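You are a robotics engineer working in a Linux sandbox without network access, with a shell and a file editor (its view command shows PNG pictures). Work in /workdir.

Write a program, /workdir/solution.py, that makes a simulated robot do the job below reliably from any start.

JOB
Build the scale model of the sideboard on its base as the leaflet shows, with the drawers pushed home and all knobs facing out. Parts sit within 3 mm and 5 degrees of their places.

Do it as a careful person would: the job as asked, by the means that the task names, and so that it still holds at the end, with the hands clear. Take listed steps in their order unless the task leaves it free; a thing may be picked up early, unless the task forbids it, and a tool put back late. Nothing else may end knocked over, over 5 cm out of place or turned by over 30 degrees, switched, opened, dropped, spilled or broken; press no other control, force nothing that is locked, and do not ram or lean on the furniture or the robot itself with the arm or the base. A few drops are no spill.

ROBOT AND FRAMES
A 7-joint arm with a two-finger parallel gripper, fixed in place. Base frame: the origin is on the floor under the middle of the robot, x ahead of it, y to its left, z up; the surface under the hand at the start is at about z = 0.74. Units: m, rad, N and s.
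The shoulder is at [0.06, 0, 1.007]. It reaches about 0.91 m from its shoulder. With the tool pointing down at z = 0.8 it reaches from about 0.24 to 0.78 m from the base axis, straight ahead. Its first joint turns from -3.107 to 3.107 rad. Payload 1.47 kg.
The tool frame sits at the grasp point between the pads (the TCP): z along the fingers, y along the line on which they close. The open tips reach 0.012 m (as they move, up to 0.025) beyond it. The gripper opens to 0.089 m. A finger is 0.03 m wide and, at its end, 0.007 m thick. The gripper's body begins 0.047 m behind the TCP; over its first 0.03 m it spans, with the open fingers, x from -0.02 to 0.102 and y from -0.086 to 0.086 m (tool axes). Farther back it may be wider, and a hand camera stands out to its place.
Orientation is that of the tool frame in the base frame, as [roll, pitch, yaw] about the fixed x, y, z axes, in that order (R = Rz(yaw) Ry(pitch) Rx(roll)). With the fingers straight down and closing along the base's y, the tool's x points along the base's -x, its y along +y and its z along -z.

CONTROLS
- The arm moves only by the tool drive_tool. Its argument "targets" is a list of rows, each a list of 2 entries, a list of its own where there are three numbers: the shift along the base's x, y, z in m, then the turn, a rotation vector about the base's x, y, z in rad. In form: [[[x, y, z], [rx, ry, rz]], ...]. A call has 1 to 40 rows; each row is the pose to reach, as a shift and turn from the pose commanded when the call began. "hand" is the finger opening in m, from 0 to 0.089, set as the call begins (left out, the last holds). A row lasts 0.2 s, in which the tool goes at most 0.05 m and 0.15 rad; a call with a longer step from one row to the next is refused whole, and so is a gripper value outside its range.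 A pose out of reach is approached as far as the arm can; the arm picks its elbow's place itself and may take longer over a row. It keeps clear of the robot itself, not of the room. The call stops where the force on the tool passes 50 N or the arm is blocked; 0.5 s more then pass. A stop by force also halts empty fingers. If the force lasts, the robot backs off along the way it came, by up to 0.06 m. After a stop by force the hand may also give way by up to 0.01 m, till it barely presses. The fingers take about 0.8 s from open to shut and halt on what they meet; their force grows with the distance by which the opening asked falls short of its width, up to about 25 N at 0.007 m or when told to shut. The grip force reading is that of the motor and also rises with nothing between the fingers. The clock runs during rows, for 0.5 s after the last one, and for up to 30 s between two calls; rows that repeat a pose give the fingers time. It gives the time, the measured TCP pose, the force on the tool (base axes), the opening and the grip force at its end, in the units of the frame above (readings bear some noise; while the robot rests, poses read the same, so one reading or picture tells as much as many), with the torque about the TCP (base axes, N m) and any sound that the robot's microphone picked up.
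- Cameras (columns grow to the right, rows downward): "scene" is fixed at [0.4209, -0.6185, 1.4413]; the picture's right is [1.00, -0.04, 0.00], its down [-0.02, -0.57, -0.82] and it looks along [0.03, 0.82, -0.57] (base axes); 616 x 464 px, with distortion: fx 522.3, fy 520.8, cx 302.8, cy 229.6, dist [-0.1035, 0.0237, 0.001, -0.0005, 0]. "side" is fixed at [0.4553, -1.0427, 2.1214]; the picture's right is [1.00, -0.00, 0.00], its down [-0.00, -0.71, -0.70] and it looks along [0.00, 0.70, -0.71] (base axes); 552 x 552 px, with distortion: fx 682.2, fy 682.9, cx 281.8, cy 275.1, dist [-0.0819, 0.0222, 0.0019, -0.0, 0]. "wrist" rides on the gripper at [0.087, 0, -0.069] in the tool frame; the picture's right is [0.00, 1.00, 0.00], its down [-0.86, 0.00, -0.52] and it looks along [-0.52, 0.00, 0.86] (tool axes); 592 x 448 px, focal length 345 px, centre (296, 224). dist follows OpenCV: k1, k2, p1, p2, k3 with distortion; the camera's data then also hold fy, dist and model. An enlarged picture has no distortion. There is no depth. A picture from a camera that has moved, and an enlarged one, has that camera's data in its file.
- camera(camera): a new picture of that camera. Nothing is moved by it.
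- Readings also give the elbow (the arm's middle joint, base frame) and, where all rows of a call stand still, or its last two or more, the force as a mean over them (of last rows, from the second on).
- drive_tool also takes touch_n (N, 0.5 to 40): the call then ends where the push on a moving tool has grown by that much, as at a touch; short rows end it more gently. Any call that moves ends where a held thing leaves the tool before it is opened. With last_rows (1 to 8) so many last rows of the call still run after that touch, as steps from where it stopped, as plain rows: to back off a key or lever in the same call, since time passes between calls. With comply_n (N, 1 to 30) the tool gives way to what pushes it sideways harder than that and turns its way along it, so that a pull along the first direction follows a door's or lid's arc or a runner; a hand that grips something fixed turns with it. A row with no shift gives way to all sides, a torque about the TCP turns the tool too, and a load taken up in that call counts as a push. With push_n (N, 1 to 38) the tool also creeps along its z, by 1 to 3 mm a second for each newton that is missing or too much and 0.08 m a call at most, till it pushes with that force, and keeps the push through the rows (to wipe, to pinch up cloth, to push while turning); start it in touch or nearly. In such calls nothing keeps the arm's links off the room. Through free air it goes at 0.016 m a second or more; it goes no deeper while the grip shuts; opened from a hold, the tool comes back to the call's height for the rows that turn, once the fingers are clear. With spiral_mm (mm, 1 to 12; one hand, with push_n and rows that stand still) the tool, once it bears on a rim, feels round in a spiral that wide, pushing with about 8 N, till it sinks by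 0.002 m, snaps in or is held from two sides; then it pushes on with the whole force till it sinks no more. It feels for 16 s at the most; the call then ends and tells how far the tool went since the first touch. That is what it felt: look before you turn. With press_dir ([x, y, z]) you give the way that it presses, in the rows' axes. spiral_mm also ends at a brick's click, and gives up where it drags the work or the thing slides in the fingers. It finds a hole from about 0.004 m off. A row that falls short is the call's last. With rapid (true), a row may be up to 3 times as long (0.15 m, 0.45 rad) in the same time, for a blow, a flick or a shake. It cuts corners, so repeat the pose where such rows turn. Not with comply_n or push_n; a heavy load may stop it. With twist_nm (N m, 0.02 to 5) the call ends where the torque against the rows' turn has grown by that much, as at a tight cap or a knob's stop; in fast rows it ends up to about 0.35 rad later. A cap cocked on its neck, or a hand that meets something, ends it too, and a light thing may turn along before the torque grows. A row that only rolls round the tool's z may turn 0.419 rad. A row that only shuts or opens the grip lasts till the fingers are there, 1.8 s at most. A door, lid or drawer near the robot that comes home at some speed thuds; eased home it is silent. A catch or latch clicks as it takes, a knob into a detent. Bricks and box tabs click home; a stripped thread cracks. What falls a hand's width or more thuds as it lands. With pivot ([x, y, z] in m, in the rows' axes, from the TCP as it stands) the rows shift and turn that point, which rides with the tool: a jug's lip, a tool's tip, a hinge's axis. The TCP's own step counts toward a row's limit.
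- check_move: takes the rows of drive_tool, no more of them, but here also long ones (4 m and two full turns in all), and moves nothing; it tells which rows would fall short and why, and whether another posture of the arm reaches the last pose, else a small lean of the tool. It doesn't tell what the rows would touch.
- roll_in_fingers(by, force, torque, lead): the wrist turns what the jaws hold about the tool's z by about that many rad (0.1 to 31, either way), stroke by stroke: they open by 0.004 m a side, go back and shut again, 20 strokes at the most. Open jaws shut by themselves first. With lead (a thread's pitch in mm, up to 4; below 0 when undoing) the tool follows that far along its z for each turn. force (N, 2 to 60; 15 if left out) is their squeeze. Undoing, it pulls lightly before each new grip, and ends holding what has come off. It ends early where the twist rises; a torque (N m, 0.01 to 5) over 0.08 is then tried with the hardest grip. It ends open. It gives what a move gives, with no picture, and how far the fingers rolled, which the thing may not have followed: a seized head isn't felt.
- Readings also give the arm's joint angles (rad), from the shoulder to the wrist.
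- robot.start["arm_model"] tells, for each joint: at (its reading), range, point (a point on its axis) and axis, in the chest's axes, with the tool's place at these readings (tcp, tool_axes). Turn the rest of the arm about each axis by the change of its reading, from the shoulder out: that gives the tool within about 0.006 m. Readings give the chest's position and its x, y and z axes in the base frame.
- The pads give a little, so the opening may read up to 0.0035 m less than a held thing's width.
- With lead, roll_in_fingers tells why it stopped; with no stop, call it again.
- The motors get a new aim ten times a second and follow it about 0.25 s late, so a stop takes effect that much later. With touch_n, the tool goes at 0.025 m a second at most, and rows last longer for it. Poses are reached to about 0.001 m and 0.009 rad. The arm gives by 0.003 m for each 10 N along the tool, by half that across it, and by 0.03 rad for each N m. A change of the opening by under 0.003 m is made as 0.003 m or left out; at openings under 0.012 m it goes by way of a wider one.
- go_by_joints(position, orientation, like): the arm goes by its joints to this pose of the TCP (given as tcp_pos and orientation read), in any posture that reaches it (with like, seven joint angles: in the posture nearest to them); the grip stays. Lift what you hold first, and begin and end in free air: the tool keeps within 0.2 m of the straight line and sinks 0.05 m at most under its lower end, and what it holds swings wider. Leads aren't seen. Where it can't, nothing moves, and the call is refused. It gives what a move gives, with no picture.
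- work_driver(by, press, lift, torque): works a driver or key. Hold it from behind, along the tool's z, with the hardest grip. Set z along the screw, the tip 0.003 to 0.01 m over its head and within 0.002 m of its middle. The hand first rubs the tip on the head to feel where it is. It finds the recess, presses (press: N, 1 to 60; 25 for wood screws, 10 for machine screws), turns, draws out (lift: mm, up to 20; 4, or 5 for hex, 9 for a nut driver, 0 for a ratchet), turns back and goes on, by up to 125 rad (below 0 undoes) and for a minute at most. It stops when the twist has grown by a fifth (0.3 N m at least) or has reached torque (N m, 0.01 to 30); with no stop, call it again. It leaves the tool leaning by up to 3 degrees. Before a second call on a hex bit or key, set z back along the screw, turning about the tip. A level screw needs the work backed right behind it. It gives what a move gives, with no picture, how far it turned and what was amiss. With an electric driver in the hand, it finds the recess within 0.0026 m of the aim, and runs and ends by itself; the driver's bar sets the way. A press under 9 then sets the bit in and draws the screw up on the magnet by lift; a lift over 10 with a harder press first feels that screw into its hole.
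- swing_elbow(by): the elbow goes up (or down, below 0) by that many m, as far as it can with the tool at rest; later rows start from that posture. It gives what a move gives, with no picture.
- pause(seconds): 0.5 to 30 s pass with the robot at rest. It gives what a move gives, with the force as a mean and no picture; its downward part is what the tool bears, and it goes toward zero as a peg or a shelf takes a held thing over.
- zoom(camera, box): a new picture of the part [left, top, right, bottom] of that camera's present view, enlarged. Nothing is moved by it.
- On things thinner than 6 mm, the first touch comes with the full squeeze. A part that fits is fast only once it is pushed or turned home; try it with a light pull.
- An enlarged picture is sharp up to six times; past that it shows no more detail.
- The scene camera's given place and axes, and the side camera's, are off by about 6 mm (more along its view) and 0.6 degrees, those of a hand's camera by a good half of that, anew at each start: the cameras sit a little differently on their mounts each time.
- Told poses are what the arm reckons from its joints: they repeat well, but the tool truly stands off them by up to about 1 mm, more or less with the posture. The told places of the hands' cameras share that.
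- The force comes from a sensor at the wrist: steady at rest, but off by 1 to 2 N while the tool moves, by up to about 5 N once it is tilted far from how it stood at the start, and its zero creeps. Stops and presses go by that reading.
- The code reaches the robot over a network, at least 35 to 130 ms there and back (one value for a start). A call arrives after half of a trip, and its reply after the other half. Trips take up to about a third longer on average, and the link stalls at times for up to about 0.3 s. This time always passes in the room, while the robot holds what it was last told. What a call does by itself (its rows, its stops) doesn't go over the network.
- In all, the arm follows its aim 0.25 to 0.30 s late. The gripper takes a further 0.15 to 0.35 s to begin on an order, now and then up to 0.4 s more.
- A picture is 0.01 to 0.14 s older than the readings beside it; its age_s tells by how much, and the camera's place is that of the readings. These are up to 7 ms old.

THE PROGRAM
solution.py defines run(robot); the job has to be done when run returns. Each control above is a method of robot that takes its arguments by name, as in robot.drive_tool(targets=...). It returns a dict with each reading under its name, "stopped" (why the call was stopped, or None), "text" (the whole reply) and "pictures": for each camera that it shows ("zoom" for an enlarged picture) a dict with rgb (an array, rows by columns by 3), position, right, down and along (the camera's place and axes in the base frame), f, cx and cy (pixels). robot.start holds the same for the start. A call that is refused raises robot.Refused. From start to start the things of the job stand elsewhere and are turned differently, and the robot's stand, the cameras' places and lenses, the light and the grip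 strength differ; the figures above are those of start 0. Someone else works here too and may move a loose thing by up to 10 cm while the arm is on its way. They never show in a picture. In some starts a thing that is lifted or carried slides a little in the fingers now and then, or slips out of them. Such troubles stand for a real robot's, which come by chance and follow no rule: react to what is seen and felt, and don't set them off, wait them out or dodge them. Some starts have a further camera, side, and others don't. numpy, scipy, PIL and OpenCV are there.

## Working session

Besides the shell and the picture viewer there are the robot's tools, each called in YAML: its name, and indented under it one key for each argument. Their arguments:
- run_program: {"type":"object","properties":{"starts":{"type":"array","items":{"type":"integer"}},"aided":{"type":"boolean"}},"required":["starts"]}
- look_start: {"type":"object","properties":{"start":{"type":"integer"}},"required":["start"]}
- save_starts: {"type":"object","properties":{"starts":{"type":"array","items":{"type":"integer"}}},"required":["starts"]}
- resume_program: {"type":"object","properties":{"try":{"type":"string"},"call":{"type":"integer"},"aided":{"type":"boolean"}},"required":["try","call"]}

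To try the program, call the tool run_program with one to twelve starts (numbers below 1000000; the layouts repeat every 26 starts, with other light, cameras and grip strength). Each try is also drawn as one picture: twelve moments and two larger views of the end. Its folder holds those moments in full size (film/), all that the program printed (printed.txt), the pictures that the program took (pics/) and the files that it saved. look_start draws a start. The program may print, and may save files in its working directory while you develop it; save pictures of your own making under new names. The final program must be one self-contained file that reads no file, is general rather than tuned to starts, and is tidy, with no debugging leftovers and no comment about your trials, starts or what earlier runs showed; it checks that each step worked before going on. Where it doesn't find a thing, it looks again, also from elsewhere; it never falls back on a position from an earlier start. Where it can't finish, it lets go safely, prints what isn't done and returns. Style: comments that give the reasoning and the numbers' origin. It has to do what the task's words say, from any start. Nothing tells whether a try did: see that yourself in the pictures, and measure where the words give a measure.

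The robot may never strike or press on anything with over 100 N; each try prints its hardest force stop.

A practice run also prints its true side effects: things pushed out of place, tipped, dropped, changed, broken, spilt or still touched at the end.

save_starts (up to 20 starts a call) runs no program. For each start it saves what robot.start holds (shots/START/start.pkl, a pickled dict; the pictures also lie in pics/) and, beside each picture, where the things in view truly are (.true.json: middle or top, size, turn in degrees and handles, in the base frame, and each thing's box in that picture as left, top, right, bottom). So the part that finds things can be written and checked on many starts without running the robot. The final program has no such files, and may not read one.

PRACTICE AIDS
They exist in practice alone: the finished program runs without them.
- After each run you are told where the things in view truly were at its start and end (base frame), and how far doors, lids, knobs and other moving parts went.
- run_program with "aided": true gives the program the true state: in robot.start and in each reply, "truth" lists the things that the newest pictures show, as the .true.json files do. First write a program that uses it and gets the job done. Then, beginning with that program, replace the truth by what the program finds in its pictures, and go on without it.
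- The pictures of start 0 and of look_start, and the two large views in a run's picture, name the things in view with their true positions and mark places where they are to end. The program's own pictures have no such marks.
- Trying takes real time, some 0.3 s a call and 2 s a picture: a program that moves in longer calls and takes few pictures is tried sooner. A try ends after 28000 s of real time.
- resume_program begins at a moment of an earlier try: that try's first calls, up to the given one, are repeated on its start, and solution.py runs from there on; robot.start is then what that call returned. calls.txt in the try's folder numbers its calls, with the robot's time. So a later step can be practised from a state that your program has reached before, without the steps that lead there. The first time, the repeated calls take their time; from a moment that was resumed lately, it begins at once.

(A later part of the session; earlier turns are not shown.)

```bash
cd /workdir; sed -n 88,145p src/b_vision.py; cat src/c_arm.py
```

```text
        step = max(span / 12, 0.5)
        offsets = step * np.arange(-round(span / step) - 2, round(span / step) + 3)
        image = cv2.GaussianBlur(self.image, (0, 0), max(0.6, 0.7 * step))
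        line = pixels[:, None] + offsets[:, None] * normals[:, None]
        sideways = max(1.5, step) * (normals[:, ::-1] * (1, -1))[:, None]
        profile = sum(cv2.remap(image, (line + k * sideways).astype(np.float32), None, cv2.INTER_LINEAR,
                                borderMode=cv2.BORDER_REPLICATE) for k in (-1, 0, 1)) / 3
        slope = np.sqrt(((profile[:, 2:] - profile[:, :-2]) ** 2).mean(2)) * max(1.0, 1 / step)
        before, here, after = slope[:, :-2], slope[:, 1:-1], slope[:, 2:]
        strength = np.where((here > before) & (here >= after), here / (profile[:, 2:-2].mean(2) + 40), 0)
        vertex = offsets[2:-2] + step * 0.5 * (before - after) / np.minimum(before - 2 * here + after, -1e-6)
        best = np.argsort(-strength, axis=1)[:, :4]
        strength = np.take_along_axis(strength, best, 1)
        strength = np.where(strength > 0.03, strength ** 2 / (strength ** 2 + 0.08 ** 2), 0)
        return (pixels * normals).sum(1, keepdims=True) + np.take_along_axis(vertex, best, 1), strength

    def plan(self, ground, size, height):
        """The picture laid out on a level plane; ground maps the plan's pixels to the robot's x, y."""
        columns, rows = np.meshgrid(np.arange(size[0]), np.arange(size[1]))
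        points = np.dstack([np.dstack([columns, rows, np.ones_like(rows)]) @ ground.T, np.full(rows.shape, height)])
        where = self.pixels(apply(inverse(self.camera), points)).astype(np.float32)
        free = np.ones(self.image.shape[:2], np.uint8)
        for corners in self.robot.grown(3.0).corners():
            seen = apply(inverse(self.camera), corners)
            if seen[:, 2].min() > 10:
                cv2.fillConvexPoly(free, cv2.convexHull(self.pixels(seen).astype(np.int32)), 0)
        valid = cv2.erode(cv2.remap(free, where, None, cv2.INTER_NEAREST), np.ones((5, 5)))
        return cv2.remap(self.image, where, None, cv2.INTER_LINEAR), valid


class Camera:
    """One of the cameras. The fixed ones distort, except in enlarged pictures, so they always enlarge."""

    def __init__(self, robot, name):
        self.robot, self.name, self.lens = robot, name, Lens()
        self.whole = View(robot.start["pictures"][name], self.lens)

    def picture(self, frame, points, margin):
        """A picture from the told pose, enlarged as far as it holds the points with a margin (mm)."""
        whole = self.whole
        low, high = np.zeros(2), whole.size
        seen = apply(inverse(frame @ self.lens.offset), np.reshape(points, (-1, 3)))
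        seen = seen[seen[:, 2] > 20]
        if len(seen):
            pixels, rim = whole.pixels(seen), margin * whole.focal / seen[:, 2:]
            low, high = np.clip([(pixels - rim).min(0), (pixels + rim).max(0)], 0, whole.size)
        zoom = np.clip((whole.size / np.maximum(high - low, 1)).min(), 1.0, 6.0)
        if zoom < 1.1 and self.name == "wrist":
            return self.robot.camera(camera=self.name)["pictures"][self.name]
        half = whole.size / max(zoom, 1.1) / 2
        middle = np.clip((low + high) / 2, half, whole.size - half)
        box = np.r_[middle - half, middle + half].round().astype(int).tolist()
        return self.robot.zoom(camera=self.name, box=box)["pictures"]["zoom"]


# ---------------------------------------------------------------------------- fitting shapes

class Fit:
# ---------------------------------------------------------------------------- the arm

OUT_OF_REACH = "out of reach"


class Kinematics:
    """The arm's joints, from the model that the robot gives at the start."""

    def __init__(self, start):
        model, chest = start["arm_model"], np.eye(4)
        chest[:3, :3] = np.transpose(start["chest axes"])
        chest[:3, 3] = 1000 * np.array(start["chest position"])
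        self.zero, self.limits = np.array(model["at"]), np.array(model["range"])
        self.points = apply(chest, 1000 * np.array(model["point"]))
        self.axes = np.array(model["axis"]) @ chest[:3, :3].T
        self.axes /= np.linalg.norm(self.axes, axis=1, keepdims=True)
        self.tool = chest @ pose(1000 * np.array(model["tcp"]),
                                 Rotation.from_matrix(np.transpose(model["tool_axes"])).as_rotvec())
        self.shoulder = self.points[1]
        # The sixth joint can be as far from the shoulder as the straight arm is long. It lies
        # behind the TCP and off the tool's axis, on the side that the last joint turns it to.
        self.length = np.linalg.norm(self.points[3] - self.shoulder) + np.linalg.norm(self.points[5] - self.points[3])
        wrist = apply(inverse(self.tool), self.points[5])
        self.behind, self.aside = -wrist[2], np.hypot(*wrist[:2])

    def spare_reach(self, tool):
        """How much further the arm could stretch with the tool at this pose."""
        shoulder = apply(inverse(tool), self.shoulder)
        return self.length - np.hypot(np.hypot(*shoulder[:2]) - self.aside, shoulder[2] + self.behind)

    def within_reach(self, tool):
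        """The pose, drawn in towards the robot as far as is needed to reach it."""
        inward = (self.shoulder - tool[:3, 3]) * (1, 1, 0)
        for share in np.arange(0, 0.6, 0.004):
            if self.spare_reach(shifted(tool, share * inward)) > 3:
                break
        return shifted(tool, share * inward)

    def forward(self, angles):
        turns = Rotation.from_rotvec(self.axes * (angles - self.zero)[:, None]).as_matrix()
        frame, link, points, axes = np.eye(4), np.eye(4), [], []
        for point, axis, turn in zip(self.points, self.axes, turns):
            points.append(apply(frame, point))
            axes.append(frame[:3, :3] @ axis)
            link[:3, :3], link[:3, 3] = turn, point - turn @ point
            frame = frame @ link
        return frame @ self.tool, np.array(points), np.array(axes)

    def polar(self, tool):
        """Bearing and radius about the first joint, height, then the tool's roll and lean.

        A roll of 0 has the camera on the far side. The last joint follows the roll, and cannot
        pass through 180 degrees, where the camera faces the robot.
        """
        out = tool[:3, 3] - self.shoulder
        relative = spin(Z, -heading(out)) @ tool @ spin(X, 180)
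        lean = np.cross(Z, relative[:3, 2])
        lean *= np.arccos(np.clip(relative[2, 2], -1, 1)) / (np.linalg.norm(lean) + 1e-12)
        roll = heading((pose(turn=-lean) @ relative)[:3, 0])
        return np.array([heading(out), np.hypot(*out[:2]), tool[2, 3], roll, *np.degrees(lean[:2])])

    def from_polar(self, polar):
        bearing, radius, height, roll, *lean = polar
        return (pose((*self.shoulder[:2], height)) @ spin(Z, bearing) @ pose((radius, 0, 0), np.radians([*lean, 0]))
                @ spin(Z, roll) @ spin(X, 180))

    def posture(self, tool):
        """Joint angles for the pose with the elbow straight up, or None."""
        if self.spare_reach(tool) < 2:
            return None
        bearing, _, _, roll, *_ = self.polar(tool)
        angles, free = np.array([np.radians(bearing), 0.2, 0, 1.5, 0, 1.3, -np.radians(roll)]), [0, 1, 3, 4, 5, 6]
        for _ in range(40):
            reached, points, axes = self.forward(angles)
            # A radian is weighed as 300 mm, about the length of the hand.
            error = np.r_[tool[:3, 3] - reached[:3, 3], 300 * turn_of(tool @ inverse(reached))]
            if np.linalg.norm(error) < 0.3:
                inside = (angles > self.limits[:, 0] + 0.05) & (angles < self.limits[:, 1] - 0.05)
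                return angles if inside.all() else None
            slope = np.r_[np.cross(axes, reached[:3, 3] - points).T, 300 * axes.T][:, free]
            step = slope.T @ np.linalg.solve(slope @ slope.T + 25 * np.eye(6), error)
            angles[free] += step * min(1.0, 0.5 / np.abs(step).max())
        return None

    def strain(self, tool):
        """0 for an easy pose; it grows near the limits of reach and roll and with a straight wrist."""
        angles = self.posture(tool)
        if angles is None or abs(angles[6]) > 2.85:
            return np.inf
        return (max(0.0, 1 - self.spare_reach(tool) / 15) + 2 * max(0.0, abs(angles[6]) - 2.3)
                + 8 * max(0.0, 0.35 - angles[5]) + max(0.0, abs(angles[4]) - 1.2))


class Arm:
    """Moves the hand and takes its pictures.

    Poses are kept in the frame that the camera's told pose implies: that reading has no noise,
    while the TCP's reading has a small steady offset from it and some noise.
    """

    def __init__(self, robot):
        self.robot, self.joints, self.camera = robot, Kinematics(robot.start), Camera(robot, "wrist")
        # The reading has 0.15 mm of noise; its offset may be 0.7 mm and the mount's 3 mm.
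        self.bias, self.normal, self.right = np.zeros(3), np.diag(np.repeat([0.15 / 0.7, 0.15 / 3], 3) ** 2), np.zeros(6)
        self.read(robot.start)
        self.anchor(robot.start["pictures"]["wrist"])

    def read(self, reply):
        self.reading = pose(1000 * np.array(reply["tcp_pos"]), Rotation.from_euler("xyz", reply["orientation"]).as_rotvec())
        self.at = shifted(self.reading, self.bias)
        self.opening = 1000 * reply["gripper_width"]
        self.angles = np.array(reply["joint angles"])
        self.force = np.array(reply["contact_force"])

    def anchor(self, picture):
        """Takes the pose at which the picture was taken as the one that the next rows start from.

        The reading's offset stays put in the room and the mount's turns with the tool, so least
        squares over all pictures tell them apart.
        """
        tool = told_camera(picture) @ inverse(MOUNT)
        rows = np.c_[np.eye(3), tool[:3, :3]]
        self.normal += rows.T @ rows
        self.right += rows.T @ (tool - self.reading)[:3, 3]
        self.bias, mount = np.linalg.solve(self.normal, self.right).reshape(2, 3)
        self.at = self.aim = tool @ pose(-mount)

    def look(self, points=()):
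        """A view of the hand camera, enlarged to the points."""
        picture = self.camera.picture(self.at @ MOUNT, points, 12.0)
        self.anchor(picture)
        return View(picture, self.camera.lens, fingers(self.opening).grown(0.7).at(self.at))

    def solids(self):
        """The hand, and the links as bars 130 mm thick: what the arm hides from the fixed cameras."""
        points = self.joints.forward(self.angles)[1]
        whole = hand(self.opening).at(self.at)
        for start, end in itertools.pairwise([points[1] - 300 * Z, points[1], points[3], points[5]]):
            axes = np.linalg.qr(np.c_[end - start, X, Y])[0]
            whole += Solids(axes, (start + end) / 2, (np.linalg.norm(end - start) / 2 + 50, 65, 65))
        return whole

    def follow(self, path, **options):
        """Drives through the poses; gives the reason if the robot stops on the way."""
        path = list(path)
        while path:
            rows = []
            # A call has 40 rows at most, and a rotation vector is only clear below half a turn.
            while path and len(rows) < 40 and angle_between(path[0], self.aim) < 170:
                last = path.pop(0)
                rows.append([((last[:3, 3] - self.aim[:3, 3]) / 1000).tolist(), turn_of(last @ inverse(self.aim)).tolist()])
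            reply = self.robot.drive_tool(targets=rows, **options)
            self.read(reply)
            if reply["stopped"] or OUT_OF_REACH in reply["text"]:
                self.aim = self.at
                if "left the tool" in (reply["stopped"] or ""):
                    raise Trouble("the part slipped out of the fingers")
                return reply["stopped"] or OUT_OF_REACH
            self.aim = last
        return None

    def line(self, goal, step=45.0, start=None):
        """Rows along a straight line, within the limits of 50 mm and 0.15 rad a row."""
        start = self.aim if start is None else start
        turn = turn_of(goal @ inverse(start))
        count = int(np.ceil(max(distance(goal, start) / step, np.linalg.norm(turn) / 0.14, 1)))
        return [pose(start[:3, 3] + share * (goal - start)[:3, 3], share * turn) @ pose(turn=turn_of(start))
                for share in np.arange(1, count + 1) / count]

    def go(self, goal, step=45.0, **options):
        """A straight move; the repeated last row lets the arm, which follows late, come to rest."""
        return self.follow(self.line(goal, step) + [goal], **options)

    def feel(self, goal, force=5.0):
        """A straight move that ends at a touch; gives how far short of the goal it ended.

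        A stop takes effect 0.25 s late, so the first and last 9 mm, where touches are due, go at
        7.5 mm/s. 5 N is well above the sensor's error of 2 N and too little to shift a held part.
        """
        way = goal[:3, 3] - self.aim[:3, 3]
        way /= np.linalg.norm(way)
        rows = self.line(goal, 1.5)
        rows = rows[:6] + rows[6:-6][2::3] + rows[6:][-6:]
        if not self.follow(rows + [goal], touch_n=force):
            return 0.0
        left = max(0.0, (goal - self.at)[:3, 3] @ way)
        self.aim = shifted(goal, -left * way)
        return left

    def rub(self, path, force, **options):
        """Follows the path while pressing down; the first rows give the force time to build up."""
        self.follow([self.aim] * 3 + path, push_n=force, press_dir=[0, 0, -1], **options)
        self.aim = self.at

    def grip(self, opening):
        self.follow([self.aim], hand=opening / 1000)

    def rise(self, height):
        """Goes straight up, as far as the arm's reach allows."""
        path = [self.aim]
        for rise in np.arange(40, height + 40 - self.aim[2, 3], 40):
            path += self.line(self.joints.within_reach(shifted(self.aim, rise * Z)), 48.0, path[-1])
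        self.follow(path)

    def unfold(self):
        """Goes by the joints, high over the bench, into the posture with the elbow up and the camera on the far side."""
        bearing = self.joints.polar(self.aim)[0]
        self.rise(TABLE + 420)
        for limit, radius in itertools.product((70, 35, 0), (520, 440)):
            goal = self.joints.from_polar([np.clip(bearing, -limit, limit), radius, TABLE + 460, 0, 0, 0])
            try:
                self.read(self.robot.go_by_joints(
                    position=(goal[:3, 3] / 1000).tolist(), like=self.joints.posture(goal).tolist(),
                    orientation=Rotation.from_matrix(goal[:3, :3]).as_euler("xyz").tolist()))
            except self.robot.Refused:
                continue
            self.aim = self.at
            return

    def routes(self, goal):
        """Ways to the goal: up, round the first joint and down; the low and direct ones first."""
        first, last = self.joints.polar(self.aim), self.joints.polar(goal)
        for rise, radius in sorted(itertools.product(range(0, 330, 20), (2000, 520, 400)),
                                   key=lambda way: way[0] + 60 * (way[1] < 2000) + 30 * (way[1] < 500)):
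            corners = [first]
            for end, inward in ((first, False), (first, True), (last, True), (last, False)):
                corner = end.copy()
                corner[2] = max(first[2], last[2]) + rise
                corner[1] = min(end[1], radius) if inward else end[1]
                corners.append(corner)
            corners.append(last)
            path = [self.aim]
            for start, end in zip(corners, corners[1:]):
                change = np.abs(end - start)
                length = np.linalg.norm([np.radians(change[0]) * max(start[1], end[1]), change[1], change[2]])
                turn = abs((end - start)[0] + (end - start)[3]) + np.hypot(*change[4:])
                count = int(np.ceil(max(length / 42, turn / 7.5) - 0.01))
                for k in range(1, count + 1):
                    between = self.joints.within_reach(self.joints.from_polar(start + (end - start) * k / count))
                    path += self.line(between, 48.0, path[-1])
                # A repeated row keeps the arm, which follows late, from cutting the corner.
                path += path[-1:] * (count > 0)
            yield path + self.line(goal, 48.0, path[-1])

    def free_route(self, goal, body, obstacles):
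        ends = [(end, body.at(end).gap(obstacles)) for end in (self.aim, goal)]

        def clear(tool):
            # 20 mm covers tracking and the obstacles' uncertainty; less will do right over the ends.
            needed = min([20.0] + [gap - 1.5 + 0.5 * np.linalg.norm((tool - end)[:2, 3]) for end, gap in ends])
            return body.at(tool).gap(obstacles, 25.0) > needed

        for path in self.routes(goal):
            if all(clear(tool) for start, end in itertools.pairwise(path) for tool in self.line(end, 22.0, start)):
                return path[1:]
        raise Trouble("there is no free way for the hand")

    def travel(self, goal, obstacles, load=None, opening=None):
        """Goes to the goal through free air, with the load (in the tool frame) clear of everything."""
        body, options = hand(self.opening) + (load or Solids()), {}
        if opening is not None:
            body, options = body + fingers(opening), {"hand": opening / 1000}
        # The elbow wanders, as the third joint shows, until the first joint is at its end.
        for wound_up in (load is None and abs(self.angles[2]) > 0.7, True):
            if wound_up:
                self.unfold()
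            stopped = self.follow(self.free_route(goal, body, obstacles), **options)
            if stopped != OUT_OF_REACH:
                break
        if stopped:
            raise Trouble(f"the arm stopped on its way: {stopped}")

    def view_poses(self, point, away, obstacles, rolls=(0, 45, -45, 90, -90, 135, -135), slants=(0, 15, 31, -15, -30)):
        """Poses from which the camera sees the point; the easy ones, and those listed early, first."""
        options = []
        for (rank, slant), (order, roll) in itertools.product(enumerate(slants), enumerate(rolls)):
            upright = spin(Z, heading(point - self.joints.shoulder) + roll) @ spin(X, 180)
            tool = upright @ spin(Y, np.degrees(np.arcsin(-MOUNT[0, 2])) - slant)
            tool = shifted(tool, point - apply(tool @ MOUNT, (0, 0, away)))
            if hand(WIDEST).at(tool).gap(obstacles) > 20:
                options.append((0.3 * rank + 0.05 * order + self.joints.strain(tool), tool))
        tools = [tool for cost, tool in sorted(options, key=lambda option: option[0]) if cost < np.inf]
        if not tools:
            raise Trouble("the camera cannot get over the spot")
        return tools
```

```bash
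cd /workdir; cat src/d_kit.py
```

```text
# ---------------------------------------------------------------------------- the kit
# Sizes were measured in rectified close-ups of the hand camera. Each part has the model's
# axes, as it stands in the model, and its origin in the middle of its main body.

UPRIGHT, FACE_UP = np.eye(4), spin(X, -90)


class Handle:
    """Where a part can be pinched: the fingers come from up to the point and close along the axis.

    depths are how far the tips may pass the point, the best first. Handles with a cost of 2
    are for parts that have fallen over.
    """

    def __init__(self, point, up, axis, width, depths, cost=0.0, rolls=(0,)):
        self.point, self.up, self.axis, self.width = np.array(point, float), up, axis, width
        self.depths, self.cost, self.rolls = depths, cost, rolls


class Grasp:
    """The tool's pose in the part's frame. It is pitched about the closing axis, and rolled off it."""

    PAD = np.array([(x, 0, -z) for x in np.linspace(-15, 15, 11) for z in range(38)])

    def __init__(self, handle, turn, depth, flip, pitch, roll):
        up, closing = handle.up, flip * handle.axis
        square = np.eye(4)
        square[:3, :3] = np.c_[np.cross(closing, -up), closing, -up]
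        square = square @ spin(Y, pitch)
        tool = square @ spin(X, roll)
        # The patch of the pad that lies on the part is centred under the handle's point.
        pad = apply(tool, self.PAD)
        heights = pad @ up - (pad @ up).min()
        patch = pad[heights <= depth].mean(0)
        self.depth = depth + handle.width / 2 * abs(np.sin(np.radians(roll)))
        tip = handle.point - patch + up * (patch @ up - (pad @ up).min() - self.depth)
        behind = pose(-tip_reach(handle.width) * Z)
        self.tool = turn @ shifted(tool, tip) @ behind
        # A thin part turns to lie flat between the pads; a wide one is held as it was met.
        self.closed = turn @ shifted(square, tip) @ behind if handle.width < 20 else self.tool
        # 6 mm a side clears the error of a located part, and 3.5 mm frees one that is let go.
        self.up = turn[:3, :3] @ up
        self.width, self.opening = handle.width, min(handle.width + 12, WIDEST)
        self.release = np.clip(handle.width + 7, 12.0, WIDEST)
        self.cost = handle.cost + handle.depths.index(depth) + abs(pitch) / 20 + abs(roll) / 4


class Kind:
    """A sort of part. alike lists the axes about which half a turn leaves it the same.

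    size is that of its main body. Between two moves it may be set on the bench, turned as in
    rests, or stood in its rack, upright or turned as in sideways.
    """

    def __init__(self, name, shape, size, alike, handles, rests=(), sideways=()):
        self.name, self.shape, self.size, self.handles = name, shape, np.array(size), handles
        self.rests, self.sideways = rests, sideways
        self.alike = [np.eye(4)] + [spin(axis, 180) for axis in alike]
        self.body = Shape([block(*size)])

    def grasps(self):
        """All ways to pinch it, the plainest first."""
        grasps = [Grasp(handle, *choice) for handle in self.handles for choice in itertools.product(
            self.alike, handle.depths, (-1, 1), (0, -8, 8, -18, 18, -30, 30, -45, 45, -60, 60), handle.rolls)]
        distinct = {tuple(grasp.tool.round(2).ravel()): grasp for grasp in grasps}.values()
        return sorted((grasp for grasp in distinct if hand(max(grasp.opening - 2, grasp.width + 1)).at(grasp.tool).gap(self.shape.solids) > 0),
                      key=lambda grasp: grasp.cost)

    def nearest(self, frame, other):
        """The pose, among those that look the same as frame, that is turned least from other."""
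        return min((frame @ turn for turn in self.alike), key=lambda turned: angle_between(turned, other))

    def mistakes(self):
        """The turns after which its body has nearly the same outline, but the part is another way round."""
        turns = []
        for vector in Rotation.create_group("O").as_rotvec():
            turn = pose(turn=vector)
            if (np.abs(np.abs(turn[:3, :3]) @ self.size - self.size).max() < 21
                    and all(angle_between(self.nearest(turn, other), other) > 1 for other in turns)):
                turns.append(turn)
        return turns


def wall_kind(name, sides):
    """An upright, 10 x 80 x 90 with 7 mm tenons; grooves and a shelf ledge on the given sides."""
    blocks = [block(10, 65, 90), block((-1.7 if -1 in sides else -5, 1.7), 75, 90)]
    blocks += [block((5 * s, 9 * s), 64, (-7, -3), 0.4) for s in sides]
    handles = [Handle((0, 0, 45), Z, X, 10, (22,)), Handle((0, 0, 45), Z, Y, 80, (22,), 2)]
    for end in (-1, 1):
        blocks += [block(10, (37.5 * end, 40 * end), 90), block(6, (14 * end, 28 * end), 104, 1.2, 0.2)]
        blocks += [block((5 * s, 9 * s), (29 * end, 32 * end), (-3, 0), 0.4) for s in sides]
        handles += [Handle((12 * end, 0, 45), Z, Y, 80, (26,), 2), Handle((0, 40 * end, 25), end * Y, X, 10, (22,), 2)]
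        handles += [Handle((5 * end, 0, z), end * X, Y, 80, (8,), 2) for z in (0, 30)]
    return Kind(name, Shape(blocks), (10, 80, 90), [Z] * (len(sides) - 1), handles, [spin(Y, -90)])


def shelf_kind(name, length):
    # On the tray the tips pass below the shelf, and there is room to lean the fingers.
    handles = [Handle((x, 0, 3), Z, Y, 56, (10, 4.7), 1.5 * (x > 0), (0, -12, 12)) for x in (0, length / 2 - 18)]
    handles += [Handle((0, 0, 3), Z, X, length, (4.7,), 2)] * (length < WIDEST)
    return Kind(name, Shape([block(length, 56, 6, 0.8)]), (length, 56, 6), (X, Y, Z), handles, [UPRIGHT])


def board_handles(length, middles):
    """A board's handle on its upper edge; others on all edges for when it leans, and across it for when it lies."""
    handles = [Handle((x, 0, 44.5), Z, Y, 4, (16, 6), 0, (0, -4, 4)) for x in middles]
    for side in (-1, 1):
        handles += [Handle((x * (length / 2 - 10), 0, 44.5 * side), side * Z, Y, 4, (16, 6), 2) for x in (-1, 1)]
        handles += [Handle((side * length / 2, 0, z), side * X, Y, 4, (16, 6), 2) for z in (-28, 0, 28)]
        along, across, width = (Z, X, length) if length < WIDEST else (X, Z, 89)
        handles += [Handle(2 * side * Y + offset * along, side * Y, across, width, (7, 3, 2), 2) for offset in (-28, 0, 28)]
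    return handles


def board_kind(name, length):
    return Kind(name, Shape([block(length, 4, 89, 0.8)]), (length, 4, 89), (X, Y, Z), board_handles(length, [0]),
                [FACE_UP], [spin(Y, 90)])


WALL_X = np.array([-174.0, -72.0, 0.0, 72.0, 174.0])
BAY_X = (WALL_X[1:] + WALL_X[:-1]) / 2
END, DIVIDER = wall_kind("end", (1,)), wall_kind("divider", (-1, 1))
WIDE_SHELF, NARROW_SHELF = shelf_kind("wide shelf", 91), shelf_kind("narrow shelf", 61)
WIDE_BOARD, NARROW_BOARD = board_kind("wide backboard", 98), board_kind("narrow backboard", 68)
# A door is taken beside its knob; it has five dark slats on both faces.
DOOR = Kind("door", Shape([block(98, 4, 89, 0.8), block(7.5, (-10, -4), (34.5, 40.5))],
                          marks=[block((x - 3.8, x + 3.8), 4.3, 62, 0.0) for x in range(-30, 31, 15)]), (98, 4, 89), (),
            board_handles(98, [-23, 23]) + [Handle((0, -10, 37.5), -Y, X, 7.5, (7,), 2)],
            [FACE_UP], [spin(Y, 90), spin(Y, -90)])
# Only the front, above the knob, can be held while a drawer goes in. The other handles fetch it.
DRAWER = Kind("drawer", Shape([block(61, (-36, -31), 41, 0.6), block(9.5, (-46, -36), 9.5, None),
                               block((-29, -26), (-31, 36), (-20.5, 15.5)), block((26, 29), (-31, 36), (-20.5, 15.5)),
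                               block(52, (33, 36), (-20.5, 15.5)), block(52, (-31, 33), (-20.5, -17.5))]), (59, 72, 39), (),
              [Handle((0, -33.5, 20.5), Z, Y, 5, (12,)), Handle((0, 12, 15.5), Z, X, 58, (25,), 0.5),
               Handle((-27.5, 0, 15.5), Z, X, 3, (15,), 1), Handle((27.5, 0, 15.5), Z, X, 3, (15,), 1),
               Handle((0, 34.5, 15.5), Z, Y, 3, (15,), 1), Handle((0, 12, -20.5), -Z, X, 58, (25,), 2),
               Handle((0, -36, 0), -Y, X, 61, (14,), 2), Handle((0, 36, 0), Y, X, 58, (25,), 2),
               Handle((-29, 0, 0), -X, Y, 72, (20,), 2), Handle((29, 0, 0), X, Y, 72, (20,), 2)],
              [UPRIGHT, FACE_UP])
# No finger fits between the two planks, so the second one is held by its upper 4 mm only.
PLANK = Kind("top plank", Shape([block(370, 41.6, 11)], [block((x - 3.25, x + 3.25), 14.5, (-5.5, 2)) for x in WALL_X]),
             (370, 41.6, 11), (Z,), [Handle((0, 0, 5.5), Z, Y, 41.6, (9, 4))])

BASE_TOP = TABLE + 32.0
BASE = Shape([block(364, 80, (-11, 0)), block(320, 106, (-32, -17), None)],
             [block((x - 3.25, x + 3.25), (13.75 * s, 28.25 * s), (-8, 0)) for x in WALL_X for s in (-1, 1)])


class Place:
    """Where a part of a kind belongs, and the straight way on which it gets there.

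    stroke is the length of that way from where the part first could touch the model. A part
    may be let go short of home by one of the given lengths, to be pushed the rest of the way.
    """

    def __init__(self, kind, frame, way, stroke, shorts=(0.0,), holder=None):
        self.kind, self.frame, self.way, self.stroke, self.shorts, self.holder = kind, frame, way, stroke, shorts, holder
        # What it costs to get on from here, if the part is only set down to be taken anew.
        self.cost = 0.0
        # A drawer is carried above its floor, by about half of its 2 mm of room under the ledges.
        self.lift = 1.2 * Z * (abs(way @ Z) < 0.5)

    def at(self, frame):
        return Place(self.kind, frame @ self.frame, frame[:3, :3] @ self.way, self.stroke, self.shorts)

    def proud(self, frame, points):
        """How far short of home these points of a part at this pose are."""
        return (apply(self.frame, points) - apply(self.kind.nearest(frame, self.frame), points)) @ self.way

    def holds(self, frame):
        """Whether a part at this pose is on the way in, though perhaps not home."""
        offset = (frame - self.frame)[:3, 3]
        return (np.linalg.norm(np.cross(offset, self.way)) < 5 and abs(offset @ self.way) < self.stroke + 2
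                and angle_between(self.kind.nearest(frame, self.frame), self.frame) < 8)


# The leaflet's steps 2 to 8; the base of step 1 is already on its jig. Walls sink by their
# 7 mm tenons, shelves rest on ledges 42 mm up, and the backboards stop the drawers.
BAYS = [(BAY_X[k], WIDE_SHELF, WIDE_BOARD) for k in (0, 3)] + [(BAY_X[k], NARROW_SHELF, NARROW_BOARD) for k in (1, 2)]
STEPS = [
    [Place(END, pose((WALL_X[k], 0, 45)) @ spin(Z, turn), -Z, 7) for k, turn in ((4, 180), (0, 0))],
    [Place(DIVIDER, pose((x, 0, 45)), -Z, 7) for x in WALL_X[3:0:-1]],
    [Place(shelf, pose((x, 0, 45)), -Z, 48) for x, shelf, _ in BAYS],
    [Place(board, pose((x, 35, 44.5)), -Z, 90) for x, _, board in BAYS],
    [Place(DRAWER, pose((BAY_X[k], -3, z + 20.5)), Y, 73, (0, 12)) for k, z in ((1, 0), (2, 0), (1, 48))],
    [Place(DOOR, pose((BAY_X[k], -35, 44.5)), -Z, 90) for k in (0, 3)],
    [Place(PLANK, pose((0, y, 95.5)), -Z, 7, np.arange(0, 7.6, 0.5)) for y in (21, -21)],
]


class Holder:
    """A rack or tray with its origin on the bench top; each spot may hold one of its kinds."""

    def __init__(self, name, blocks, spots, kinds, outlines, slot=None):
        slots = [block(*(np.add(spot[k], (-slot[k] / 2, slot[k] / 2)) for k in (0, 1)), (8, blocks[0][1][2]))
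                 for spot in spots if slot]
        self.name, self.shape, self.kinds = name, Shape(blocks, slots, spacing=4.0), kinds
        self.spots = [pose(spot) for spot in spots]
        self.members = [(Shape(blocks, spacing=5.0), np.eye(4)), *zip(outlines, self.spots)]
        self.full = Shape.joined(self.members)


# Parts stand 8 mm above the bench in the racks' slots; the shelves lie on two rails.
WALL_RACK = Holder("rack of uprights", [block(222, 100, (0, 24.5))], [(46 * k, 0, 60) for k in range(-2, 3)],
                   [END] * 2 + [DIVIDER] * 3, [Shape([block(10, 80, 90)], spacing=5.0)] * 5, (12, 84))
BOARD_RACK = Holder("rack of boards", [block(116, 218, (0, 25))], [(0, 38 * k - 95, 52.5) for k in range(6)],
                    [DOOR, NARROW_BOARD, WIDE_BOARD] * 2,
                    [Shape([block(length, 4, 89, 0.8)], spacing=5.0) for length in (98, 98, 68, 68, 98, 98)], (102, 4.8))
TRAY = Holder("tray", [block(208, 132, (0, 4), None), block(210, (-66, -30), (4, 18)), block(210, (30, 66), (4, 18))],
              [(x, y, 21) for x in (-47, 62) for y in (-48, 48)], [WIDE_SHELF, NARROW_SHELF] * 2,
              [WIDE_SHELF.shape] * 2 + [NARROW_SHELF.shape] * 2)
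# The leaflet leans back by 30 degrees from its lower edge; the second box is its prop.
LEAFLET = Shape.joined([(Shape([block(422, (0, 3), (2, 304))], spacing=8.0), spin(X, -30))])
LEAFLET.solids += Solids.of([block(422, (60, 170), (0, 100))])
```

```bash
cd /workdir; cat src/e_bench.py
```

```text
# ---------------------------------------------------------------------------- the bench

BENCH_TOP = Solids.of([block(3000, 3000, (TABLE - 100, TABLE))])
ON_BENCH = pose(TABLE * Z)
# Along and across the base, this covers all of the bench that the arm reaches.
WORK_AREA = (-750, 800), (-350, 480)


class Part(Thing):
    """A part of the kit, or a holder."""

    def __init__(self, kind, frame):
        super().__init__(kind.shape, frame)
        self.kind, self.seated = kind, False


def resting(shape, turn=np.eye(4)):
    """The pose of the shape, turned so, on the bench top under the robot's origin."""
    return shifted(turn, (TABLE - shape.solids.at(turn).span(Z)[0]) * Z)


def redness(views, points, blockers):
    """(R - G) / (R + G) at each point: below 0 on the green bench, about 0.2 on the dark wood."""
    total = sum(view.colours(points) * view.shows(points, blockers)[:, None] for view in views)
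    return (total[:, 0] - total[:, 1]) / (total[:, 0] + total[:, 1] + 1)


class Bench:
    """What stands where, and the looks by which it is found out."""

    def __init__(self, arm):
        self.arm, self.base, self.fixtures, self.holders, self.parts = arm, None, [], [], []
        self.green = self.top = None
        self.cameras = [Camera(arm.robot, name) for name in arm.robot.start["pictures"] if name != "wrist"]

    def things(self, *without):
        return [thing for thing in self.fixtures + self.holders + self.parts if thing not in without]

    def obstacles(self, *without):
        return BENCH_TOP + solids_of(self.things(*without))

    def holder_of(self, part):
        return next((holder for holder in self.holders if holder.solids().gap(part.solids()) < 2), None)

    def move_to_view(self, point, away, **choices):
        self.arm.travel(self.arm.view_poses(point, away, self.obstacles(), **choices)[0], self.obstacles(), opening=WIDEST)

    def look_at(self, point, away, points=(), **choices):
        self.move_to_view(point, away, **choices)
        return self.arm.look(points)

    def watch(self, points, margin=15.0):
        """A view of the points from each fixed camera."""
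        return [View(camera.picture(camera.whole.told, points, margin), camera.lens, self.arm.solids())
                for camera in self.cameras]

    def sweep(self, bearings, radius):
        """Pictures straight down from 0.6 m above the bench, well above all that stands on it."""
        tools = [self.arm.joints.from_polar([bearing, radius, TABLE + 490, 0, 0, -31.1]) for bearing in bearings]
        if distance(tools[-1], self.arm.at) < distance(tools[0], self.arm.at):
            tools.reverse()
        views = []
        for tool in tools:
            self.arm.travel(tool, self.obstacles(), opening=WIDEST)
            views.append(self.arm.look())
        return views

    def detect(self, plan, shape, rests, count, known, headings=360, plausible=lambda frame: True):
        """Up to count good fits of the shape that overlap neither each other nor the known things."""
        blockers, spread = solids_of(known), leeway(6, 6, 0.7, 0.3, 0.3, 4)
        fits = []
        for rest in rests:
            for guess in plan.candidates(shape, rest, 3 + 2 * count, headings):
                # From above, a drawer looks much the same whichever way it is turned.
                for turn in (0, 90, 180, 270) if shape is DRAWER.shape else (0,):
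                    turned = pose(guess[:3, 3]) @ spin(Z, turn) @ pose(turn=turn_of(guess))
                    fits.append(refine(plan.views, shape, turned, spread, blockers, reaches=(6, 3, 2)))
        found = []
        for fit in sorted(fits, key=lambda fit: -fit.evidence):
            solids = shape.solids.at(fit.frame)
            if len(found) < count and fit.score > 0.62 and solids.gap(blockers) > -4 and plausible(fit.frame):
                found.append(fit)
                blockers += solids
        return found

    def find_base(self, views):
        plan = Plan(views, np.eye(4), (-300, 850), (-850, 850))
        found = self.detect(plan, BASE, [pose(BASE_TOP * Z)], 1, [], 180)
        if not found:
            raise Trouble("the base is not to be seen")
        frame = pose((*found[0].frame[:2, 3], BASE_TOP)) @ spin(Z, heading(found[0].frame[:3, 0]))
        self.base = Thing(BASE, frame if frame[:2, 1] @ frame[:2, 3] > 0 else frame @ spin(Z, 180))

    def calibrate(self, views):
        """Fits the base, which is level and at a known height, together with the camera's seat.

        It takes views from near and far, with the hand turned as it will be at work. The seat is
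        off by up to 10 mm, too far for the edges to draw it in. So the base is first found in
        each view by itself: the shift of the camera that makes these agree is the first guess.
        """
        lens, base = self.arm.camera.lens, self.base
        lens.offset = np.eye(4)
        rows, places, close_ups = [np.r_[0, 0, 0, 3 * Z]], [3 * BASE_TOP], []
        for x, away, roll, slant in ((0, 330, 0, 0), (-90, 240, 90, 31), (0, 240, 0, 31), (90, 240, -90, 31)):
            view = self.look_at(apply(base.frame, (x, 0, 0)), away, rolls=(roll, 0), slants=(slant, 15))
            fit = locate([view], BASE, base.frame, leeway(24, 24, 12, 0, 0, 1), leeway(5, 5, 5, 0.3, 0.3, 1),
                         Solids(), step=2.0)
            close_ups.append(view)
            if fit.score > 0.7:
                rows += list(np.c_[-view.told[:3, :3], np.eye(3)])
                places += list(fit.frame[:3, 3])
        guess = np.linalg.lstsq(np.r_[rows, 0.1 * np.eye(6)[:3]], np.r_[places, 0, 0, 0], rcond=None)[0]
        lens.offset = pose(guess[:3])
        fit = refine(views + close_ups, BASE, pose((*guess[3:5], BASE_TOP), turn_of(base.frame)),
                     leeway(8, 8, 0.3, 0.05, 0.05, 2), Solids(), reaches=(6, 4, 3, 2, 1, 0.6), calibrate=True)
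        if fit.score < 0.75:
            lens.offset = np.eye(4)
            raise Trouble("the base does not fit its pictures")
        base.frame = fit.frame

    def find_leaflet(self, views):
        """It stands somewhere behind the base and matters only as an obstacle."""
        def fit_from(frame, span):
            return locate(views, LEAFLET, frame, leeway(span, span, 0, 0, 0, span / 3.5), leeway(8, 8, 1, 0.5, 0.5, 3),
                          Solids(), step=5.0)

        guesses = [self.base.frame @ pose((x, y, TABLE - BASE_TOP)) for x in (-160, 0, 160) for y in (180, 330)]
        fits = [fit_from(fit_from(guess, 80).frame, 30) for guess in guesses]
        best = max(fits, key=lambda fit: fit.shown * (fit.score - 0.4))
        return [Thing(LEAFLET, best.frame)] if best.score > 0.45 else []

    def map_top(self, views):
        """Notes where the bare green top shows, on a 10 mm grid; its hull is the bench's outline."""
        grid = np.array(list(itertools.product(range(-700, 700, 10), range(-400, 300, 10), [TABLE - BASE_TOP])))
        points = apply(self.base.frame, grid)
        red = redness(views, points, Solids())
        green = (red < np.percentile(red, 15) / 2).reshape(140, 70).astype(np.uint8)
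        self.green = points[cv2.morphologyEx(green, cv2.MORPH_OPEN, np.ones((3, 3))).ravel() > 0, :2]
        self.top = cv2.convexHull(self.green.astype(np.float32))

    def inside(self, point):
        """How far the point lies within the bench's outline."""
        return cv2.pointPolygonTest(self.top, (float(point[0]), float(point[1])), True)

    def bare_spots(self, radius):
        """Middles of free round patches of the bench, those within easy reach first."""
        tree, spots = cKDTree(self.green), []
        filled = tree.query_ball_point(self.green, radius, return_length=True)
        middles = self.green[filled >= 0.98 * filled.max()]
        things = solids_of(self.things())
        for middle in sorted(middles, key=lambda point: abs(np.linalg.norm(point - self.arm.joints.shoulder[:2]) - 520)):
            if all(np.linalg.norm(middle - spot[:2]) > 45 for spot in spots):
                if Solids.of([block(1.6 * radius, 1.6 * radius, (0, 50))]).at(pose((*middle, TABLE))).gap(things) > 5:
                    spots.append(np.r_[middle, 0])
                    yield spots[-1]

    def find_kit(self, views):
        """The holders and the loose parts, roughly. Until stock is taken, a holder counts as full."""
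        plan = Plan(views, self.base.frame, *WORK_AREA)
        holders, parts = [], []
        for kind in (TRAY, BOARD_RACK, WALL_RACK):
            found = self.detect(plan, kind.full, [ON_BENCH], 1, self.fixtures + holders, 360 if kind is TRAY else 180)
            if not found:
                raise Trouble(f"the {kind.name} is not to be seen")
            holders.append(Part(kind, found[0].frame))
            holders[-1].shape = kind.full

        def dark(frame):
            return np.median(redness(views, apply(frame, np.linspace((-170, 0, 6), (170, 0, 6), 30)), Solids())) > 0.06

        for kind, count, options in ((PLANK, 2, {"headings": 180, "plausible": dark}), (DRAWER, 3, {})):
            found = self.detect(plan, kind.shape, [resting(kind.shape)], count, self.fixtures + holders + parts, **options)
            if len(found) < count:
                raise Trouble(f"a {kind.name} is not to be seen")
            parts += [Part(kind, fit.frame) for fit in found]
        self.holders, self.parts = holders, parts

    def take_stock(self, thing):
        """Looks down on a holder from three sides and tells which part stands in which spot."""
        holder = thing.kind
        spots = np.array([spot[:3, 3] for spot in holder.spots])
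        along = np.eye(3)[np.ptp(spots, axis=0).argmax()]
        top = holder.full.solids.span(Z)[1] * Z
        corners = thing.solids().corners()
        views = [self.look_at(apply(thing.frame, top + offset * along), 230, corners) for offset in (-90, 0, 90)]
        thing.frame = refine(views, holder.full, thing.frame, leeway(3, 3, 0.5, 0.2, 0.2, 1), self.obstacles(thing),
                             reaches=(3, 2, 1)).frame
        fits = {}
        for k, spot in enumerate(holder.spots):
            blockers = Shape.joined(holder.members[:k + 1] + holder.members[k + 2:]).solids.at(thing.frame)
            for kind in set(holder.kinds):
                # Uprights may lean in their slots, about their feet.
                foot = thing.frame @ spot @ pose(kind.shape.solids.span(Z)[0] * Z)
                spans = leeway(1, 1, 0, 0, 4 * (holder is WALL_RACK), 0)
                turns = (0,) if any(turn[2, 2] > 0 for turn in kind.alike[1:]) else (0, 180)
                fits[k, kind] = max((locate(views, kind.shape, thing.frame @ spot @ spin(Z, turn), spans,
                                            leeway(2, 2, 0.5, 2, 2, 1), blockers, foot) for turn in turns),
                                    key=lambda fit: fit.evidence)
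        kinds = max(itertools.permutations(holder.kinds), key=lambda order: sum(fits[entry].evidence for entry in enumerate(order)))
        thing.shape = holder.shape
        self.parts += [Part(kind, fits[k, kind].frame) for k, kind in enumerate(kinds)]

    def settle(self, camera, views):
        """Corrects a fixed camera's pose by what the hand camera has found; gives whether that worked."""
        things = [thing for thing in self.things() if thing.shape is not LEAFLET]
        whole, told = Shape.joined([(thing.shape, thing.frame) for thing in things]), camera.whole.told
        # It is told to within about 6 mm and 0.6 degrees; the search covers three times that.
        fit = locate(views, whole, np.eye(4), leeway(0, 0, 0, 2, 2, 2), leeway(6, 6, 12, 0.5, 0.5, 0.5),
                     self.obstacles(*things), told, step=4.0)
        camera.lens.offset = inverse(told) @ inverse(fit.frame) @ told
        return fit.score > 0.6

    def survey(self):
        """Finds everything; while something is missing, pictures from other places are added."""
        views, calibrated = [], False
        for bearings, radius in ((range(-90, 109, 33), 560), (range(-75, 106, 30), 420), (range(-80, 101, 20), 640)):
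            views += self.sweep(bearings, radius)
            try:
                if not calibrated:
                    self.find_base(views)
                    self.fixtures = [self.base] + self.find_leaflet(views)
                    self.calibrate(views)
                    calibrated = True
                self.map_top(views)
                self.find_kit(views)
                break
            except Trouble as trouble:
                missing = trouble
        else:
            raise missing
        outline = solids_of([self.base] + self.holders).corners()
        watched = []
        for holder in sorted(self.holders, key=lambda holder: heading(holder.frame[:3, 3])):
            self.take_stock(holder)
            watched.append(self.watch(outline, 30.0))
        self.cameras = [camera for camera, views in zip(self.cameras, zip(*watched)) if self.settle(camera, views)]

    def follow_holder(self, views, holder, missing):
        """Finds a holder anew, since it is loose, and moves its parts with it."""
        moving = [holder] + [part for part in self.parts if self.holder_of(part) is holder]
        whole = Shape.joined([(thing.shape, inverse(holder.frame) @ thing.frame) for thing in moving if thing is not missing])
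        known = self.things(missing, *moving)
        fit = refine(views, whole, holder.frame, leeway(3, 3, 0.3, 0.1, 0.1, 2), solids_of(known), reaches=(4, 2, 1))
        if fit.score < 0.6:
            plan = Plan(views, holder.frame @ spin(Z, -60), (-300, 300), (-300, 300))
            fit = next(iter(self.detect(plan, whole, [ON_BENCH], 1, known, 120)), Fit(holder.frame))
        change = fit.frame @ inverse(holder.frame)
        for thing in moving:
            thing.frame = change @ thing.frame

    def remeasure(self, views, part, missing):
        """Measures a part that may have been knocked; an upright leans in its slot by up to 9 degrees."""
        foot = part.frame @ pose(part.shape.solids.span(Z)[0] * Z)
        fit = locate(views, part.shape, part.frame, leeway(3, 3, 0, 0, 12 * (part.kind in (END, DIVIDER)), 0),
                     leeway(2, 2, 0.5, 1, 2, 2), self.obstacles(part, missing), foot)
        if fit.score > 0.6:
            part.frame = fit.frame

    def recognise(self, views, part, guesses):
        """Takes the best of the guesses at the part's body, tried each way round; gives whether one fits."""
        kind, blockers, spread = part.kind, self.obstacles(part), leeway(4, 4, 4, 6, 6, 6)
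        # A part may stand in a holder's slot, and reach 3.4 mm into the model's grooves.
        solid = self.obstacles(part, *self.holders)
        taken = sum((other.kind.body.solids.at(other.frame) for other in self.parts if other is not part), Solids()).grown(1.5)

        def best_first(fits, overlap):
            return sorted((fit for fit in fits if kind.body.solids.at(fit.frame).gap(solid) > -overlap
                           and not taken.contain(fit.frame[None, :3, 3])[0]
                           and kind.shape.solids.at(fit.frame).gap(blockers) < 5), key=lambda fit: -fit.evidence)

        bodies = best_first((refine(views, kind.body, guess, spread, blockers, reaches=(5, 2, 1))
                             for guess in [part.frame, *guesses]), 9.0)
        fits = best_first((refine(views, kind.shape, body.frame @ turn, spread, blockers, reaches=(6, 3, 2, 1, 0.6))
                           for body in bodies[:3] for turn in kind.mistakes()), 5.0)
        stay = refine(views, kind.shape, part.frame, spread / 4, blockers)
        # A few edges fit by chance almost anywhere, so a new pose needs about a whole view's worth.
        best = max([stay] + [fit for fit in fits if fit.evidence > 35], key=lambda fit: fit.evidence)
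        print("  recognised", [(round(float(f.score), 2), round(f.shown), f.frame[:3, 3].round().tolist()) for f in [stay] + fits[:3]])  # DEV
        if best.score < 0.7:
            return False
        sunk = TABLE - kind.shape.solids.at(best.frame).span(Z)[0]
        part.frame = shifted(best.frame, sunk * Z * (sunk > -1.5))
        return True

    def flat_guesses(self, plan, kind):
        rests = [resting(kind.body, turn) for turn in (np.eye(4), spin(X, 90), spin(Y, 90))]
        return [guess for rest in rests[:1 if kind is PLANK else 3] for guess in plan.candidates(kind.body, rest, 10, 180)]

    def search_near(self, views, part, middle):
        """Brings the things round the middle up to date, then looks for the part among the edges that are left."""
        for holder in self.holders:
            if np.linalg.norm(holder.frame[:3, 3] - middle) < 200:
                self.follow_holder(views, holder, part)
        for other in self.parts:
            if other is not part and not other.seated and np.linalg.norm(other.frame[:3, 3] - middle) < 100:
                self.remeasure(views, other, part)
        body, solid, strays = part.kind.body, self.obstacles(part, *self.holders), Strays(views, middle, self.things(part))

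        def allowed(frame):
            return self.inside(frame[:3, 3]) > 0 and body.solids.at(frame).gap(solid, 0.0) > -6

        guesses = self.flat_guesses(Plan(views, pose(middle), (-300, 300), (-300, 300)), part.kind)
        for span in (70, 150):
            guesses += strays.poses(body, middle - (span, span, 45), middle + (span, span, 75), allowed)[:8]
        return self.recognise(views, part, guesses)

    def look_about(self, middle):
        """Six views of a spot from places far apart, and those of the fixed cameras."""
        arm = self.arm
        tools = arm.view_poses(middle, 300, self.obstacles())
        chosen, views = tools[:1], []
        while len(chosen) < min(6, len(tools)):
            chosen.append(max(tools, key=lambda tool: min(distance(tool @ MOUNT, other @ MOUNT) for other in chosen)))
        for tool in sorted(chosen, key=lambda tool: arm.joints.polar(tool)[3]):
            arm.travel(tool, self.obstacles(), opening=WIDEST)
            # The arm may hide the spot from the fixed cameras, so they look at the start and at the end.
            views += [arm.look()] + (self.watch(middle, 170.0) if not views else [])
        return views + self.watch(middle, 170.0)

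    def find_again(self, part, spot):
        """Looks for a part that has fallen or been moved: round the spot first, then all over the bench."""
        for radius in (560, 420, 640, None):
            over_base = self.base.solids().gap(Solids(np.eye(3), spot, (0, 0, 500))) < 0
            middle = np.r_[spot[:2], 45 + (BASE_TOP if over_base else TABLE)]
            if self.search_near(self.look_about(middle), part, middle):
                return
            if radius:
                views = self.sweep(range(-84, 109, 16), radius)
                self.recognise(views, part, self.flat_guesses(Plan(views, self.base.frame, *WORK_AREA), part.kind))
                spot = part.frame[:3, 3]
        raise Trouble(f"a {part.kind.name} is lost")
```

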